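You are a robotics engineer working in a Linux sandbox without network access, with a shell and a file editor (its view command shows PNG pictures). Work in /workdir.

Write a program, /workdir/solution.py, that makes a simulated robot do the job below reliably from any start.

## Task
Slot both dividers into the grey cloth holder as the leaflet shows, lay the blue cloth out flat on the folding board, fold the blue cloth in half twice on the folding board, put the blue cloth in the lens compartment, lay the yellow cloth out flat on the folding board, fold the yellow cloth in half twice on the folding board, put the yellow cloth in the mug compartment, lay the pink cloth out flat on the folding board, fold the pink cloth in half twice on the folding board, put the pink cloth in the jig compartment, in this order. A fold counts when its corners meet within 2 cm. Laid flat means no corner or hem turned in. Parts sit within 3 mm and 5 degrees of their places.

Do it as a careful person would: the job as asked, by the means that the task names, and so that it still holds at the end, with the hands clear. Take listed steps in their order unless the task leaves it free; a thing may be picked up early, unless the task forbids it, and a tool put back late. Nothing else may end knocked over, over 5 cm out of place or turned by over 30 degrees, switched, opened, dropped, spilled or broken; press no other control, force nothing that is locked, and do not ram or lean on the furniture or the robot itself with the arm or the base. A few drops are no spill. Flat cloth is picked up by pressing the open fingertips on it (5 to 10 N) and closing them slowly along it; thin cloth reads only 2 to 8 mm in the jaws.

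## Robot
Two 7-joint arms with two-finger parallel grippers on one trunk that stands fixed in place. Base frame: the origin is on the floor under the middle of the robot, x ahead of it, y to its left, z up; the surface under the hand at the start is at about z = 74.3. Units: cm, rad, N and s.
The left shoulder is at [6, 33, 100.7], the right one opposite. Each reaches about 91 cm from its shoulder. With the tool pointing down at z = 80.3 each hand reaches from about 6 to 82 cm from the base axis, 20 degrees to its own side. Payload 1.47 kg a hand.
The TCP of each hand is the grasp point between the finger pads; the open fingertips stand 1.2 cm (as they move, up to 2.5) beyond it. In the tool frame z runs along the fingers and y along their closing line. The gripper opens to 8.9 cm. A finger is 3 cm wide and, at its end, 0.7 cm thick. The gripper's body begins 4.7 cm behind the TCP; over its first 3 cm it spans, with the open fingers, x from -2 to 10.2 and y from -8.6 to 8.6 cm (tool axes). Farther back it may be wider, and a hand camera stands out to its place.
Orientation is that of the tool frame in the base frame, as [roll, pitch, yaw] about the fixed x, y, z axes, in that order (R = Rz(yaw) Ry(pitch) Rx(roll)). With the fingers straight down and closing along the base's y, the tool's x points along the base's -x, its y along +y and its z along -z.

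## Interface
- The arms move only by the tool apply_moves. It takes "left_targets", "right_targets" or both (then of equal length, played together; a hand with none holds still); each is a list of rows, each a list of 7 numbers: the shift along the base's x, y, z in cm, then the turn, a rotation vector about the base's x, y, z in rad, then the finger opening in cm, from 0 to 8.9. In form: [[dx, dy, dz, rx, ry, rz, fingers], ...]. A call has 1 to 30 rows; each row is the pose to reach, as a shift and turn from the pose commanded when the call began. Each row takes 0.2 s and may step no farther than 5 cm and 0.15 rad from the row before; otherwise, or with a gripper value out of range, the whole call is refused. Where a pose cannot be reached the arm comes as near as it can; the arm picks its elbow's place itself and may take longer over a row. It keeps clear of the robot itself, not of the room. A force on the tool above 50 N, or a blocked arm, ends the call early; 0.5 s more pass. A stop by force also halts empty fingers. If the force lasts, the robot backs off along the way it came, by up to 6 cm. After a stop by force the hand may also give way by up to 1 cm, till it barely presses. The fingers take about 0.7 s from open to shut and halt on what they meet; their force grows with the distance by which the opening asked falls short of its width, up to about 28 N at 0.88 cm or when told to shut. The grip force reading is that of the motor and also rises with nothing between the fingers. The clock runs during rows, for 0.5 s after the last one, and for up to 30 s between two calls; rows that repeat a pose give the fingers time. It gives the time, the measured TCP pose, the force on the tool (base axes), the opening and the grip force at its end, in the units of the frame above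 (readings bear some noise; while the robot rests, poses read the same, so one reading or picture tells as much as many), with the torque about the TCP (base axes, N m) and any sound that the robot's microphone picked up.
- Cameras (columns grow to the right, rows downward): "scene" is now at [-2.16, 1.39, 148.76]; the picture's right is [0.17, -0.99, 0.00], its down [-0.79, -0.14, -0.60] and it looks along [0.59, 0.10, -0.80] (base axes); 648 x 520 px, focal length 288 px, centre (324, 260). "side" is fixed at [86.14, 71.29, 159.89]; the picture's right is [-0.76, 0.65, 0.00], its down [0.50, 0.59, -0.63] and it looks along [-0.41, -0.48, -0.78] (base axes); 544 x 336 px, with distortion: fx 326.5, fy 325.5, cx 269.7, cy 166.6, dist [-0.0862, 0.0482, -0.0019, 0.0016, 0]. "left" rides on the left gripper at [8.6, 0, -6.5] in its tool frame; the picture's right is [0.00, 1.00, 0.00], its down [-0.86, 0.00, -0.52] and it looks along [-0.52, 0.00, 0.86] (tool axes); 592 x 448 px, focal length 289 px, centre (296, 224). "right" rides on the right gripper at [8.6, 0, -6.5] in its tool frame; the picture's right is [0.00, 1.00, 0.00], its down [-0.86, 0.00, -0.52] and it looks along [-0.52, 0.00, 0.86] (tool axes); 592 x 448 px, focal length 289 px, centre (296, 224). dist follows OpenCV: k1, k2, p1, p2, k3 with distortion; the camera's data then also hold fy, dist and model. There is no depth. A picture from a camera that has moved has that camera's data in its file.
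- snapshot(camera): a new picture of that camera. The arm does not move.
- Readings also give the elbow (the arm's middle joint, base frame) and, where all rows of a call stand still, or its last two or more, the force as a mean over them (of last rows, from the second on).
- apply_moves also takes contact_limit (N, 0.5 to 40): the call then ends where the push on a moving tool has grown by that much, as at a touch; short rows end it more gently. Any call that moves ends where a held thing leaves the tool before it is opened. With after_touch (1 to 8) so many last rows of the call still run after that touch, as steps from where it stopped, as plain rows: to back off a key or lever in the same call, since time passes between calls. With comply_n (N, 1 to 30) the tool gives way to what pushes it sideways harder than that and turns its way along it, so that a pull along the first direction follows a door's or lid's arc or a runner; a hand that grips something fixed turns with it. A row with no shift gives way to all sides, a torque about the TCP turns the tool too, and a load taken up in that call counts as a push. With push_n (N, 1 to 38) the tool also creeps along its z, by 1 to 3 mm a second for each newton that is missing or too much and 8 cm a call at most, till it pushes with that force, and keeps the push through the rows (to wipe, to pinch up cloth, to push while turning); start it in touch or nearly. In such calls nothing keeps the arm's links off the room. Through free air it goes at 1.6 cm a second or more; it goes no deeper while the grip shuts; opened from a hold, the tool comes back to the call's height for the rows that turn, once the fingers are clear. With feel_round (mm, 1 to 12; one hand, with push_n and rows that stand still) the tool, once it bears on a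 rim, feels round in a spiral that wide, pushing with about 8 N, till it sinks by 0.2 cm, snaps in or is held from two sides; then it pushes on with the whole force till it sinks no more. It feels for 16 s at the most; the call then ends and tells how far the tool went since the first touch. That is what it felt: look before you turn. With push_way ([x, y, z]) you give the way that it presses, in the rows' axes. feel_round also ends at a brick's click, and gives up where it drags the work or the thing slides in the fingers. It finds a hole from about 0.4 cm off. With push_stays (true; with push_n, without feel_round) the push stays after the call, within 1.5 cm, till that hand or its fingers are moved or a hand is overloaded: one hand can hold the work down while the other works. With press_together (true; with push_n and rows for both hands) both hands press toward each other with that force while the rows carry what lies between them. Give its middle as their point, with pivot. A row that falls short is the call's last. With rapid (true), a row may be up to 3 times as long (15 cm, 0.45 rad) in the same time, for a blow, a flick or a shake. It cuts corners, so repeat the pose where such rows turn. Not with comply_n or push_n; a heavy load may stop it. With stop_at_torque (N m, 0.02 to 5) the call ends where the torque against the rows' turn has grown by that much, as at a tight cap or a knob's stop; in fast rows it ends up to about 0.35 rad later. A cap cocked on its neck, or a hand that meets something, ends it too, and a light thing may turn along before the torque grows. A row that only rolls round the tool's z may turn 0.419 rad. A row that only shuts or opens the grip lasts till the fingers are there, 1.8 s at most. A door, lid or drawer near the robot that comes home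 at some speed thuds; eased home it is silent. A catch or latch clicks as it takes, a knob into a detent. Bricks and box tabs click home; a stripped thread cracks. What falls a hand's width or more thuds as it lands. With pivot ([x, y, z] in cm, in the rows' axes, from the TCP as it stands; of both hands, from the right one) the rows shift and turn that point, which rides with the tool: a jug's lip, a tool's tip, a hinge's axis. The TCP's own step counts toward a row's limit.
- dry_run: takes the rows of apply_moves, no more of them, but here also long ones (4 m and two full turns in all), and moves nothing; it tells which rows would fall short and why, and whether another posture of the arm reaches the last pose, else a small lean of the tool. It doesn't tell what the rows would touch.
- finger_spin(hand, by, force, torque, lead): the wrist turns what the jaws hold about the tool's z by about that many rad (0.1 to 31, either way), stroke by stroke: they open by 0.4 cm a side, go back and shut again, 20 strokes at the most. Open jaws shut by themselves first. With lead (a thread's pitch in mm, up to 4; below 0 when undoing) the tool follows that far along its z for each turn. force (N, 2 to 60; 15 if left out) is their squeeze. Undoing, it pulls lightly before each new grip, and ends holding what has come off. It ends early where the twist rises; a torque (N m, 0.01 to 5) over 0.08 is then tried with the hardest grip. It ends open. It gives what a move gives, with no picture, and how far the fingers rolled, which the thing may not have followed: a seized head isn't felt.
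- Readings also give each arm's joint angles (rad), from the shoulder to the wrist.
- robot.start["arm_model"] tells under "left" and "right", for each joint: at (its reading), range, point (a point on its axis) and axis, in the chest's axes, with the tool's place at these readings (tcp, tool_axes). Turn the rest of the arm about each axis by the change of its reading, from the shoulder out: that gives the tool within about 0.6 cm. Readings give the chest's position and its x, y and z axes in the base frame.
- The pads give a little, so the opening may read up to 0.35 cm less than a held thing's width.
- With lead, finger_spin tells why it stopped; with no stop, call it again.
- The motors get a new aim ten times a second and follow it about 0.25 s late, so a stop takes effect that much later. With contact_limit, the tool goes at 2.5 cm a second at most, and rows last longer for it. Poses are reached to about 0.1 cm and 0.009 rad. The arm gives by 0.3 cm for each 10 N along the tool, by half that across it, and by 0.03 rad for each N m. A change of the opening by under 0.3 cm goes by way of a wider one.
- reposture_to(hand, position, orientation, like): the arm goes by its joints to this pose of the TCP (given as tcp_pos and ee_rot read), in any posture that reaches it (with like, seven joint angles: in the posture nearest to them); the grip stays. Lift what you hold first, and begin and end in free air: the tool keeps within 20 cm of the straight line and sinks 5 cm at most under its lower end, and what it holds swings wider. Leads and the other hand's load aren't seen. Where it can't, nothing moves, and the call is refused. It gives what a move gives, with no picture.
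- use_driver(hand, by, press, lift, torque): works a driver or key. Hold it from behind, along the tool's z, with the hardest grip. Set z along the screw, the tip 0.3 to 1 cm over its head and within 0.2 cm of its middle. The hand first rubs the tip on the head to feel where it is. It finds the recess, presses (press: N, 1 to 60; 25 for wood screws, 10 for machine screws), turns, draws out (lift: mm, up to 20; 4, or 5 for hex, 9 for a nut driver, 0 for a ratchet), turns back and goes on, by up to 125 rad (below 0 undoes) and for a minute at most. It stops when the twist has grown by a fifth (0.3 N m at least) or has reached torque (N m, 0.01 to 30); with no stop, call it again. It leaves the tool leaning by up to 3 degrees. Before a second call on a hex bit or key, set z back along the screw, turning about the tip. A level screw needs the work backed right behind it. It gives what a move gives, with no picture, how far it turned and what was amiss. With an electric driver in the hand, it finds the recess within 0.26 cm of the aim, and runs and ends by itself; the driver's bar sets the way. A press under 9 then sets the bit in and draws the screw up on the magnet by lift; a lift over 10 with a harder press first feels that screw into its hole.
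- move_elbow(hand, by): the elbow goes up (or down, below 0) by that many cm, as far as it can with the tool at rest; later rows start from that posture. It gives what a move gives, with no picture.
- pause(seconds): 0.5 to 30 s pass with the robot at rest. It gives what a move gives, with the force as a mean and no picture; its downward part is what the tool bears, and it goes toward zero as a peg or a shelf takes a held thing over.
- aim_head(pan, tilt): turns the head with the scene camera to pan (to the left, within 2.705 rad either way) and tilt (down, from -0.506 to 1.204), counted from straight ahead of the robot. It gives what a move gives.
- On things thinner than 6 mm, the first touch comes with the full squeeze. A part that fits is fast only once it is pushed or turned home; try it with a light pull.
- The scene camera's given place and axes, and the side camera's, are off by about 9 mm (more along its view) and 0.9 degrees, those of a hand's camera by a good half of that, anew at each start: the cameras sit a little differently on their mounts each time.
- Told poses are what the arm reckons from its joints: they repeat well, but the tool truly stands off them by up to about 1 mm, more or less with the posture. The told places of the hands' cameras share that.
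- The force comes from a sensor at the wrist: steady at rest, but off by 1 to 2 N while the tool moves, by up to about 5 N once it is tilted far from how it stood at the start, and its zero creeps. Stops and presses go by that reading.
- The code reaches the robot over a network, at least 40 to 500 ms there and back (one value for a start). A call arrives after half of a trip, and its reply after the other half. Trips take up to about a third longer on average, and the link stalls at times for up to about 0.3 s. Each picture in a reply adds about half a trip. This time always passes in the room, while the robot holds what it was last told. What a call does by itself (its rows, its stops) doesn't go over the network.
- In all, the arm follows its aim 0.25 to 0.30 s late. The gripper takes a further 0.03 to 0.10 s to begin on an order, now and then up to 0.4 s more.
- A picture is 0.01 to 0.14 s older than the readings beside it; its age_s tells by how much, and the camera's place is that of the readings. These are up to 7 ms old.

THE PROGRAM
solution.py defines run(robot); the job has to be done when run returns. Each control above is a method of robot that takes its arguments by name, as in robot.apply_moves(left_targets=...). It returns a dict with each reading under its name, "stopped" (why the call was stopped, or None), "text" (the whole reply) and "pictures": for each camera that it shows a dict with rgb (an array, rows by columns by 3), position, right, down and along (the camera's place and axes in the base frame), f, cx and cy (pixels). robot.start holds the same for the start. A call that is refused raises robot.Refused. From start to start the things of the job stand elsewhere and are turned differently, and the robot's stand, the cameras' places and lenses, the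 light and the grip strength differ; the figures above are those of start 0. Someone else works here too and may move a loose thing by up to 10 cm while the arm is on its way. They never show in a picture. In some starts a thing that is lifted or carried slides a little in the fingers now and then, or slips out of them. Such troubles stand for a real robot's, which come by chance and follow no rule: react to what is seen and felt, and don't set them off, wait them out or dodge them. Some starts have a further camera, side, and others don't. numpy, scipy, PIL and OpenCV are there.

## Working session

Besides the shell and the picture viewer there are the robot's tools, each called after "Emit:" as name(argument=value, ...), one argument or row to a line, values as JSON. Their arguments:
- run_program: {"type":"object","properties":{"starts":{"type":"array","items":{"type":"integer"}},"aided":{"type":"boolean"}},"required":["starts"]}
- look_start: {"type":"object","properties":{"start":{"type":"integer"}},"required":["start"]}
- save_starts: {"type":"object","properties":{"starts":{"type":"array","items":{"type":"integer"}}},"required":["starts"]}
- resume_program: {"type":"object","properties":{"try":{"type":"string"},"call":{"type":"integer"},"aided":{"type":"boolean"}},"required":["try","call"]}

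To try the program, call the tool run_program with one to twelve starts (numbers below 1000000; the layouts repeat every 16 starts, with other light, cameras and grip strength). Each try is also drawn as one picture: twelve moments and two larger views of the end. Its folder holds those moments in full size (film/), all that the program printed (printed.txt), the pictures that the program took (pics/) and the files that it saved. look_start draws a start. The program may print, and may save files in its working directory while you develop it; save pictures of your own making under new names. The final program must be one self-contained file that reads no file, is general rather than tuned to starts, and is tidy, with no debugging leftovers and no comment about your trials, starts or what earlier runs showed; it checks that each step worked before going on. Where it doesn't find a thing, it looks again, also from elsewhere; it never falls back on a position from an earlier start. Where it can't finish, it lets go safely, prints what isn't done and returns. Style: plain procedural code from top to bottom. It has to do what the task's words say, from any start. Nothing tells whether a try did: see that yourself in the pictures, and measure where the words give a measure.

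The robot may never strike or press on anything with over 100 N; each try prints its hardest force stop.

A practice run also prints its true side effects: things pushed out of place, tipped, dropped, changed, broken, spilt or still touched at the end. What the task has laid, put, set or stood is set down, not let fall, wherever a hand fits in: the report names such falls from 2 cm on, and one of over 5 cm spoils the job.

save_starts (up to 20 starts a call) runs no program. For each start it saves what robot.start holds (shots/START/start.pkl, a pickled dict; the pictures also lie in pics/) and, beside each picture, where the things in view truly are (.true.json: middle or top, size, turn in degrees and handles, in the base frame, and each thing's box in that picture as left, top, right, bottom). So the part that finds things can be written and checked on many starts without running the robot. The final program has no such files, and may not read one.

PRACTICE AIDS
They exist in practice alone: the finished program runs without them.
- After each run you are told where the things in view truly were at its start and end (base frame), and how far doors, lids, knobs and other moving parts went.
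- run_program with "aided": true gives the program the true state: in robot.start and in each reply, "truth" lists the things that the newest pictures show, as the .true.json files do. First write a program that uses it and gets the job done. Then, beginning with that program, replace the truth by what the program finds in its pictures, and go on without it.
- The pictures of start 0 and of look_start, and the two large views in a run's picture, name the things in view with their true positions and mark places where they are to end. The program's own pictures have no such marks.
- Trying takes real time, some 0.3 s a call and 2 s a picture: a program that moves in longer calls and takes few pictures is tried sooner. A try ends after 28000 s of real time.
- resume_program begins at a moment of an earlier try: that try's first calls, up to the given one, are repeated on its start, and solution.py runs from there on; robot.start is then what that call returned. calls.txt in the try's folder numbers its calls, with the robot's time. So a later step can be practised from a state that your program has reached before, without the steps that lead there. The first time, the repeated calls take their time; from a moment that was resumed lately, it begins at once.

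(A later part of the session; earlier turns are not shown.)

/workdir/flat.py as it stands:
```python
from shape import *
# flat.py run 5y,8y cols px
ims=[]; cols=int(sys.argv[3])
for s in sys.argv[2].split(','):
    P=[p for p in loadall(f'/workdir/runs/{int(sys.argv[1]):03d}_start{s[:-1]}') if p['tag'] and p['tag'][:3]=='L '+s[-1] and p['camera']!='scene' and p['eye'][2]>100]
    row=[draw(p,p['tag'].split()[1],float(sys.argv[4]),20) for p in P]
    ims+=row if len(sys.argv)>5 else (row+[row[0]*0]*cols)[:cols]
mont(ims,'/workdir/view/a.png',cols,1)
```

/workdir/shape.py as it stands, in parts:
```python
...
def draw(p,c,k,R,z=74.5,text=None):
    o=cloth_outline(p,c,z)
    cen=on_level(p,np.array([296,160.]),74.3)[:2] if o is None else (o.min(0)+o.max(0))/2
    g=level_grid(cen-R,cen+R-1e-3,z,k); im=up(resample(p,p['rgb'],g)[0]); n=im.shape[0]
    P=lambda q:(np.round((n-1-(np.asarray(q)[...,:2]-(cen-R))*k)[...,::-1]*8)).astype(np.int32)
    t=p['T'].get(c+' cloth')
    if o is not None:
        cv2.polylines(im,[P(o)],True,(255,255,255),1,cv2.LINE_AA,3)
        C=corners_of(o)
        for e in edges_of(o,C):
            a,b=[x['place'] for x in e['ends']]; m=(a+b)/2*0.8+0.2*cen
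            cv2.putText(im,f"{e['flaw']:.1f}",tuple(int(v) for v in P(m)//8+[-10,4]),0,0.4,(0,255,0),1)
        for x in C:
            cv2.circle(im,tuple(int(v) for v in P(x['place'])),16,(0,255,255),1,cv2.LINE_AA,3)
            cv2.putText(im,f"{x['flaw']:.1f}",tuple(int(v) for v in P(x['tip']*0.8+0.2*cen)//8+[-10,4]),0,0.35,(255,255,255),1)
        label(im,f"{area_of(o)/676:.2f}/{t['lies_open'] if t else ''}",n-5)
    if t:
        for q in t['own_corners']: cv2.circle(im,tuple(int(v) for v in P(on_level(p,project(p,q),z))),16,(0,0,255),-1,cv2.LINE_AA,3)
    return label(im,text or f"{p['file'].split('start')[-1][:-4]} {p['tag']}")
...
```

View /workdir/view/a.png

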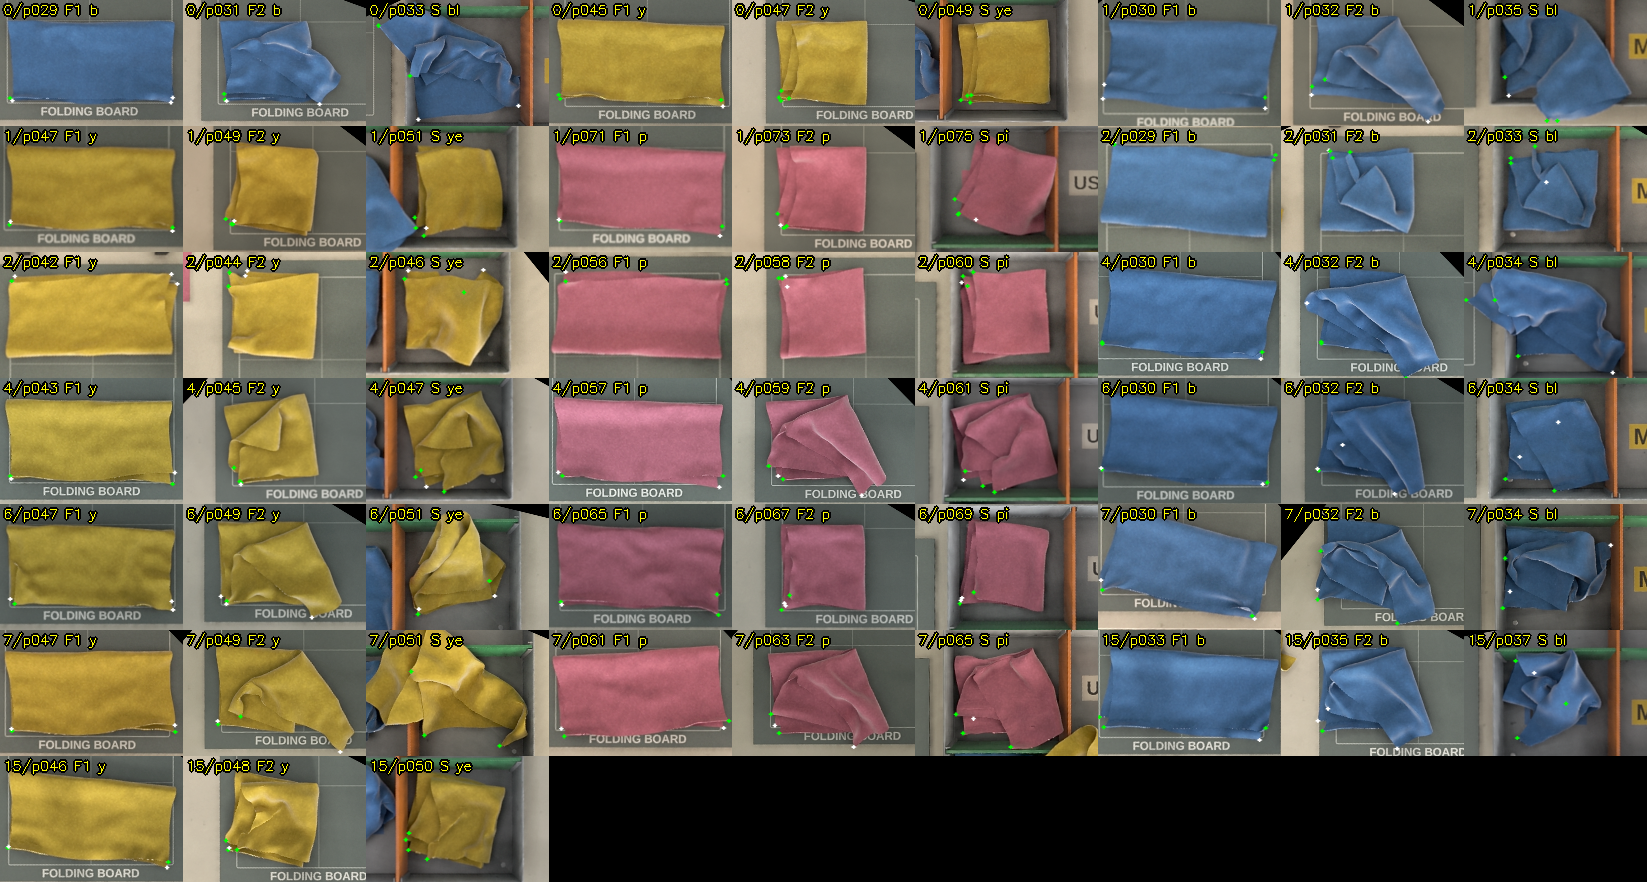

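```bash
cd /workdir && sed -i "s/for e in edges_of(o,C):/for e in sorted(edges_of(o),key=lambda e:e['flaw'])[:3]:/; s/a,b=\[x\['place'\] for x in e\['ends'\]\]/a,b=e['ends']/; s/x\['tip'\]/x['place']/" shape.py && python3 flat.py 17 5y,8y,15p,45p,0p,10p 8 5 && echo ok
```

```text
ok
```

View /workdir/view/a.png

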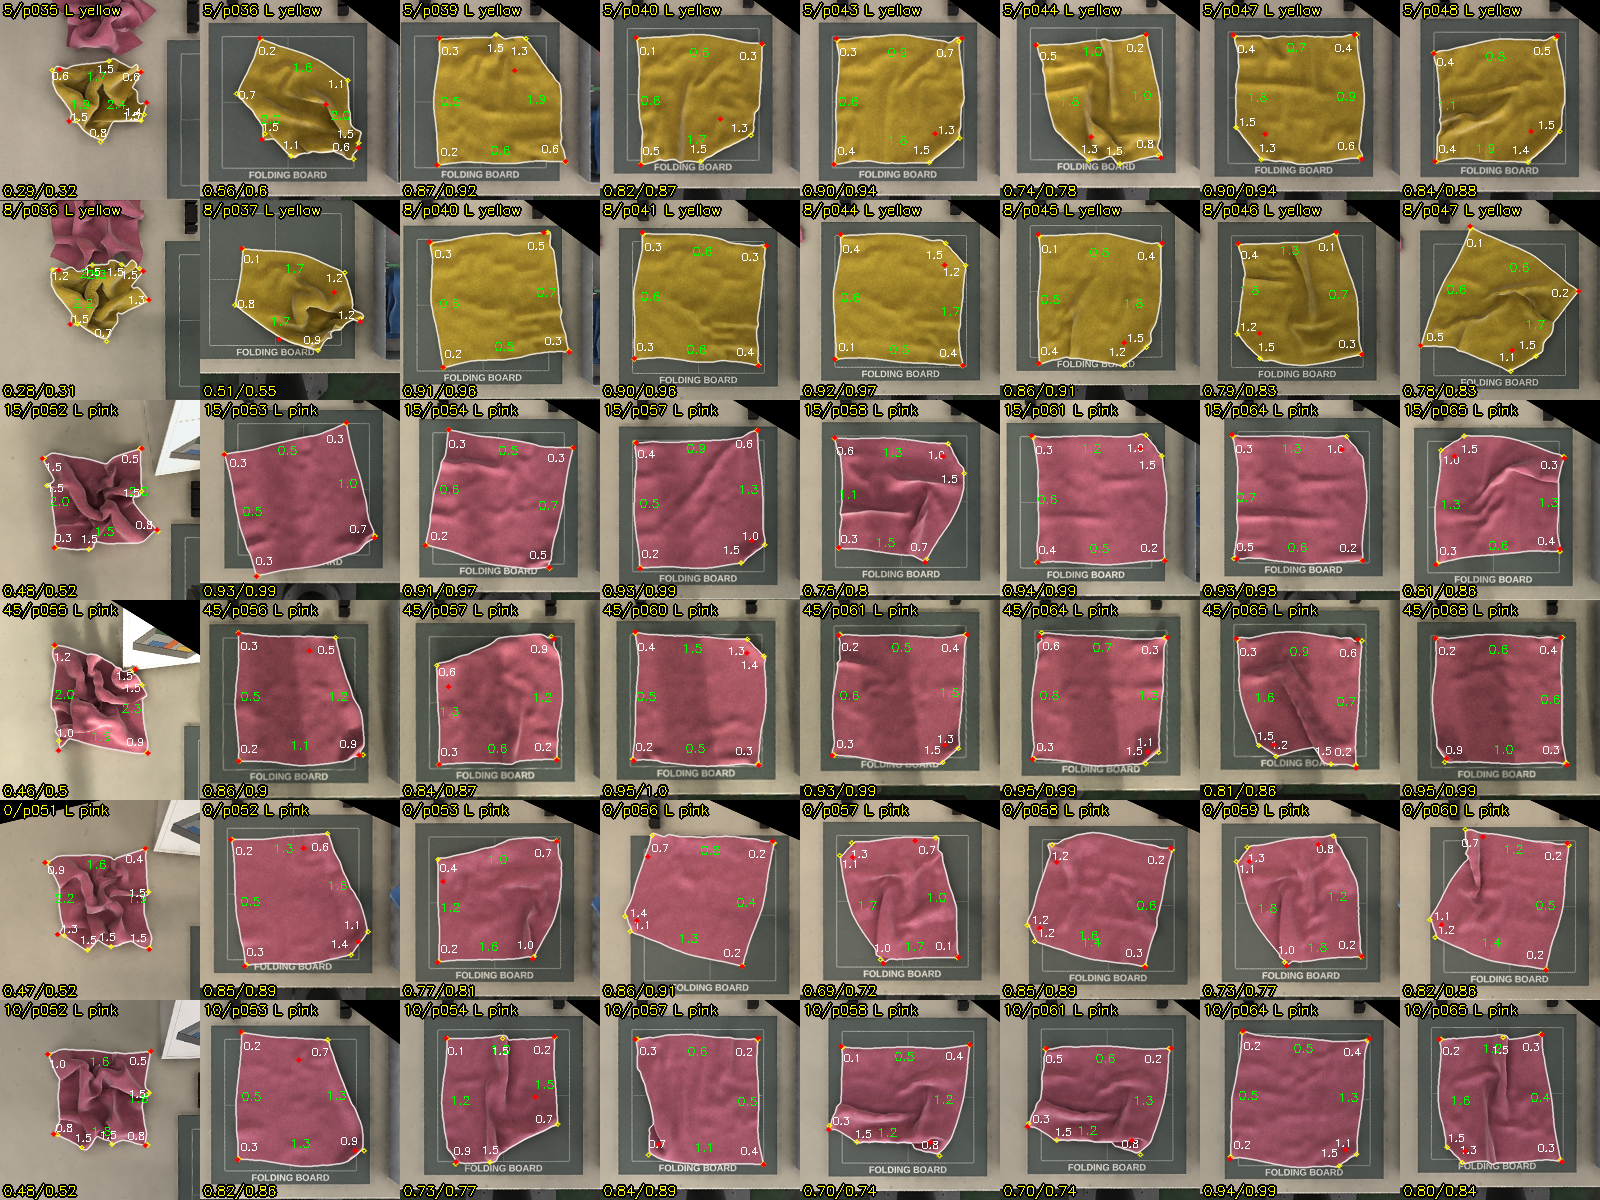

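```bash
cd /workdir; ls; wc -l src/*.py exp/*.py; cat mk.sh
```

```text
__pycache__
at.sh
colstat.py
ed.py
exp
flat.py
last.sh
lg.py
marks.py
mk.sh
mont.py
off.py
pics
pics.py
runs
seq.py
shape.py
shots
solution.py
src
stages.py
start0
t1.py
t2.py
t_cal.py
t_cal2.py
view
zoom.py
  103 src/00_head.py
  125 src/10_motion.py
   89 src/20_camera.py
  204 src/30_survey.py
  203 src/40_dividers.py
  118 src/45_outline.py
  415 src/50_cloth.py
   88 exp/base.py
   62 exp/c1.py
   91 exp/c2.py
   14 exp/c3.py
   60 exp/dbg.py
   23 exp/e1.py
   20 exp/e10.py
   25 exp/e2.py
   46 exp/e3.py
   22 exp/e4.py
   30 exp/e5.py
   10 exp/e6.py
    4 exp/e7.py
   47 exp/e8.py
   18 exp/e9.py
 1817 total
#!/bin/bash
cd /workdir; cat $(ls src/*.py | grep -v 99_) exp/dbg.py "$@" > solution.py; python3 -m py_compile solution.py; date
```

```bash
cd /workdir; cat src/00_head.py src/10_motion.py src/20_camera.py
```

```text
"""Slot two dividers into the cloth holder, then lay out, fold and stow three cloths.

A hand pose is the vector (x, y, z, yaw, lean x, lean y, opening): the place of the shut
fingertips, the direction in which the hand camera stands out, the angle by which the
fingers point away from straight down, and the finger opening. Units are cm, rad and N.
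"""
import contextlib
import itertools

import cv2
import numpy as np
from scipy.ndimage import gaussian_filter1d, maximum_filter1d
from scipy.optimize import least_squares
from scipy.spatial.transform import Rotation

# The robot.
HANDS = ("left", "right")
SIDE = {"left": 1, "right": -1}
OTHER = {"left": "right", "right": "left"}
TIP = 2.45              # shut fingertips beyond the TCP
WIDE = 8.9              # full finger opening
FINGER = 3.0            # width of a finger
HAND_LENGTH = 27.15     # fingertips to wrist, along the tool
WRIST_OFFSET = 7.6      # tool axis to wrist
ARM_LENGTH = 64.9       # shoulder to wrist, stretched
CAMERA_AT = np.array([8.6, 0.0, -6.5 - TIP])    # from the fingertips, in tool axes

# The things.
WORK_LEVEL = 74.3       # rough height of the work surface, till it has been touched
BOARD = 32.0
BOARD_THICK = 0.3
CLOTH = 26.0
GRID = 13.23            # spacing of the white lines on the folding board
HOLDER = 34.2
HOLDER_FLOOR = 0.1      # above the top of the board
DIVIDER_LENGTH = 33.8
DIVIDER_THICK = 0.4
DIVIDER_HEIGHT = 4.5
DIP = 0.11              # tilt at which a divider's first end goes into its slot
SLOTS = {"green": np.pi / 2, "orange": 0.0}     # in the leaflet's order, as yaw in the holder
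SEARCH_PLACES = [(0, 0, 0), (0, 32, 0), (20, 32, 0), (0, 55, 0), (0, -37, 0), (20, 0, 0)]       # round the board
LABELS = {"blue": (-8.6, 8.6, 0), "yellow": (-8.6, -8.6, 0), "pink": (8.6, 8.6, 0)}
HUES = {"blue": (214, 22), "yellow": (46, 15), "pink": (350, 22), "green": (137, 28), "orange": (21, 10)}
TINTS = {"blue": (-1, 0, 1), "yellow": (0.4, 0.6, -1.2), "pink": (1, -1.5, 0.5)}      # weights of red, green, blue


class Unfinished(Exception):
    """A step of the job could not be completed."""


# ---------------------------------------------------------------- geometry

def unit(v):
    return np.asarray(v, float) / max(np.linalg.norm(v), 1e-9)


def heading(angle):
    return np.array([np.cos(angle), np.sin(angle)])


def bearing(v):
    return np.arctan2(v[1], v[0])


def wrapped(angle, near=0.0, period=2 * np.pi):
    return near + (angle - near + period / 2) % period - period / 2


def from_frame(frame, points):
    """Base coordinates of points given in a level frame (x, y, z, yaw)."""
    return Rotation.from_euler("z", frame[3]).apply(np.array(points, float)) + frame[:3]


def into_frame(frame, points):
    return Rotation.from_euler("z", -frame[3]).apply(np.array(points, float) - frame[:3])


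def pose(xy, z, yaw, lean=(0.0, 0.0), opening=0.0):
    return np.array([xy[0], xy[1], z, yaw, lean[0], lean[1], opening], float)


def changed(q, xy=None, z=None, yaw=None, lean=None, opening=None, by=None):
    q = np.array(q, float)
    for where, value in ((slice(0, 2), xy), (2, z), (3, yaw), (slice(4, 6), lean), (6, opening)):
        if value is not None:
            q[where] = value
    if by is not None:
        q[:len(by)] += by
    return q


def tool_axes(q):
    turn = Rotation.from_rotvec([q[5], -q[4], 0]) * Rotation.from_euler("z", q[3])
    return turn.as_matrix() * [1, -1, -1]


def pose_of(tip, axes, near_yaw, opening):
    down = axes[:, 2]
    lean = unit(down[:2]) * np.arctan2(np.hypot(*down[:2]), -down[2])
    out = Rotation.from_rotvec([-lean[1], lean[0], 0]).apply(axes[:, 0].copy())
    return pose(tip, tip[2], wrapped(bearing(out), near_yaw), lean, opening)


# ---------------------------------------------------------------- moving

def connect(robot):
    """The record of all that is known of the robot and the things."""
    start = robot.start
    job = {"robot": robot, "pose": {}, "aim": {}, "shoulder": {}, "mount": {}}
    job["opening"] = {h: min(start[h + "_opening"], WIDE) for h in HANDS}
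    for hand in HANDS:
        joint = np.array(start["arm_model"][hand]["point"][0])
        job["shoulder"][hand] = start["chest position"] + joint @ np.array(start["chest axes"])
    take_readings(job, start)
    return job


def take_readings(job, reply):
    job["reply"] = reply
    for hand in HANDS:
        axes = Rotation.from_euler("xyz", reply[hand + "_ee_rot"]).as_matrix()
        tip = reply[hand + "_tcp_pos"] + TIP * axes[:, 2]
        near = azimuth(job, hand, tip) + SIDE[hand] * reply[hand + "_joint angles"][6]
        job["pose"][hand] = pose_of(tip, axes, near, job["opening"][hand])
    return reply


def azimuth(job, hand, point):
    """Direction from the shoulder to a point: the yaw at which the wrist is in mid range."""
    return bearing(np.asarray(point)[:2] - job["shoulder"][hand][:2])


def stretch(job, hand, q):
    """Distance from the shoulder to the wrist at a pose."""
    down = tool_axes(q)[:, 2]
    span = q[:3] - HAND_LENGTH * down - job["shoulder"][hand]
    along = span @ down
    return np.hypot(along, np.linalg.norm(span - along * down) - WRIST_OFFSET)


def within_reach(job, hand, q):
    """The pose, leaning no more than the arm needs to get there."""
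    q = np.array(q, float)
    for _ in range(25):
        if stretch(job, hand, q) < ARM_LENGTH - 2.5:
            break
        q[4:6] += 0.03 * heading(azimuth(job, hand, q))
    return q


def fell_short(reply):
    return bool(reply["stopped"]) or "out of reach" in reply["text"]


def send(job, rows, **options):
    for hand in rows:
        job["opening"][hand] = rows[hand][-1][6]
        job["aim"].pop(hand, None)
    targets = {h + "_targets": np.array(rows[h], float).tolist() for h in rows}
    return take_readings(job, job["robot"].apply_moves(**targets, **options))


def row_between(start, end):
    first, last = tool_axes(start), tool_axes(end)
    shift = end[:3] - start[:3] - TIP * (last - first)[:, 2]
    return [*shift, *Rotation.from_matrix(last @ first.T).as_rotvec(), np.clip(end[6], 0, WIDE)]


def commanded(job, hand):
    """The pose that the hand was last told to take, as far as that is known."""
    return job["aim"].get(hand, job["pose"][hand])


def move(job, ways, step=4.3, turn=0.13, hold=0, **options):
    """Take each hand through its poses, in time with the other. True if it got to the end."""
    ways = {h: np.vstack([commanded(job, h), way]) for h, way in ways.items()}
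    legs = np.diff(np.array(list(ways.values())), axis=1)
    counts = np.maximum(np.linalg.norm(legs[..., :3], axis=2) / step,
                        np.linalg.norm(legs[..., 3:6], axis=2) / turn).max(axis=0)
    times = [i + k / n for i, n in enumerate(counts.astype(int) + 1) for k in range(1, n + 1)]
    times += times[-1:] * hold
    for part in np.array_split(times, (len(times) + 29) // 30):
        poses = {h: np.transpose([np.interp(part, range(len(way)), c) for c in way.T]) for h, way in ways.items()}
        rows = {h: [row_between(commanded(job, h), q) for q in poses[h]] for h in ways}
        if fell_short(send(job, rows, **options)):
            return False
        for hand in ways:
            lag = job["pose"][hand] - poses[hand][-1]
            if np.abs(lag[:3]).max() < 0.25 and np.abs(lag[3:6]).max() < 0.025:
                job["aim"][hand] = poses[hand][-1] + 0.4 * lag
    return True


def set_fingers(job, hands, opening, rows=1, **options):
    """Open or shut the fingers evenly over some rows, with the arms at rest."""
    steps = {h: np.linspace(job["opening"][h], opening, rows + 1)[1:] for h in hands}
    return send(job, {h: [[0] * 6 + [w] for w in steps[h]] for h in hands}, **options)


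def force_on(job, hand):
    return np.array(job["reply"][hand + "_wrist_force"])


def touch_down(job, hand, lowest, force=3.0, step=0.25):
    """Lower the hand till it meets something. The fingertips' height then, or None."""
    if move(job, {hand: changed(commanded(job, hand), z=lowest)}, step=step, contact_limit=force):
        return None
    return job["pose"][hand][2]


def rise(job, hands, z, **options):
    move(job, {h: changed(commanded(job, h), z=max(z, job["pose"][h][2])) for h in hands}, **options)


def untwist(job, hand):
    """Bring an arm that has wound itself up back to its plain posture, with the hand where it is."""
    joints = job["reply"][hand + "_joint angles"]
    if abs(joints[2]) > 1.2 or abs(joints[4]) > 1.2:
        q = job["pose"][hand]
        ahead = azimuth(job, hand, q)
        like = [ahead, 0, 0, joints[3], 0, abs(joints[5]), SIDE[hand] * (q[3] - ahead)]
        with contextlib.suppress(job["robot"].Refused):
            take_readings(job, job["robot"].reposture_to(
                hand=hand, position=job["reply"][hand + "_tcp_pos"], orientation=job["reply"][hand + "_ee_rot"],
                like=[float(angle) for angle in like]))
            job["aim"].pop(hand, None)


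# ---------------------------------------------------------------- seeing

def photo(job, camera):
    return dict(job["robot"].snapshot(camera=camera)["pictures"][camera], camera=camera)


def mounted(picture, mounts):
    """The picture with its camera's place and axes corrected for how it sits on its mount."""
    mount = mounts.get(picture["camera"], np.zeros(6))
    axes = np.column_stack([picture["right"], picture["down"], picture["along"]])
    return dict(picture, eye=picture["position"] + axes @ mount[:3],
                axes=axes @ Rotation.from_rotvec(mount[3:6]).as_matrix())


def look(job, camera):
    return mounted(photo(job, camera), job["mount"])


def project(view, points):
    local = (np.asarray(points, float) - view["eye"]) @ view["axes"]
    return local[..., :2] / np.maximum(local[..., 2:], 1e-3) * view["f"] + [view["cx"], view["cy"]] - 0.5


def rays(view, pixels):
    flat = (np.asarray(pixels, float) + 0.5 - [view["cx"], view["cy"]]) / view["f"]
    return np.concatenate([flat, np.ones_like(flat[..., :1])], axis=-1) @ view["axes"].T


def on_level(view, pixels, z):
    way = rays(view, pixels)
    return view["eye"] + way * (z - view["eye"][2]) / way[..., 2:]


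def in_picture(view, pixels, margin=2):
    size = np.array(view["rgb"].shape[1::-1])
    return np.all((pixels >= margin) & (pixels <= size - 1 - margin), axis=-1)


def level_grid(low, high, z, per_cm):
    """Points of a level rectangle, with x along the columns and y along the rows."""
    xs, ys = np.meshgrid(*(np.arange(a, b, 1 / per_cm) for a, b in zip(low, high)))
    return np.dstack([xs, ys, np.full_like(xs, z)])


def resample(view, image, points):
    """What an image of this view shows at a grid of points, and which of them it shows."""
    pixels = np.clip(project(view, points), -9, 9999).astype(np.float32)
    return cv2.remap(image, pixels[..., 0], pixels[..., 1], cv2.INTER_LINEAR), in_picture(view, pixels)


def viewing_pose(job, hand, target, height, yaw, slant):
    """A pose whose camera looks down on the target past the open fingers, as steeply as it can."""
    target = np.asarray(target, float)[:3]
    outward = heading(azimuth(job, hand, target))
    for more in np.arange(0, 0.8, 0.04):
        q = pose((0, 0), 0, yaw, 0.33 * heading(yaw) + slant + more * outward, WIDE)
        axes = tool_axes(q)
        q[:3] = target - axes @ (height * np.array([-np.sin(0.33), 0, np.cos(0.33)]) + CAMERA_AT)
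        if stretch(job, hand, q) < ARM_LENGTH - 3:
            break
    return q


def look_at(job, hand, target, height=34.0, yaw=None, slant=(0.0, 0.0)):
    ahead = azimuth(job, hand, target)
    yaw = ahead if yaw is None else wrapped(yaw, ahead)
    move(job, {hand: viewing_pose(job, hand, target, height, yaw, slant)}, hold=2)
    return look(job, hand)


def colourfulness(view, colour):
    """Per pixel, the saturation if the hue is that of the named colour, and else zero."""
    hue, spread = HUES[colour]
    hsv = cv2.cvtColor(cv2.GaussianBlur(view["rgb"].astype(np.float32), (0, 0), 0.7), cv2.COLOR_RGB2HSV)
    near = np.abs(wrapped(hsv[..., 0], hue, 360) - hue) < spread
    return hsv[..., 1] * near * (hsv[..., 2] > 20)


def patches(mask, least):
    """Outlines of a mask's patches of at least so many pixels, the largest first."""
    found = cv2.findContours(mask.astype(np.uint8), cv2.RETR_EXTERNAL, cv2.CHAIN_APPROX_NONE)[0]
    return sorted((c[:, 0] for c in found if cv2.contourArea(c) >= least), key=cv2.contourArea, reverse=True)


def middle_of(outline):
    moments = cv2.moments(np.asarray(outline, np.float32))
    return np.array([moments["m10"], moments["m01"]]) / moments["m00"]
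```

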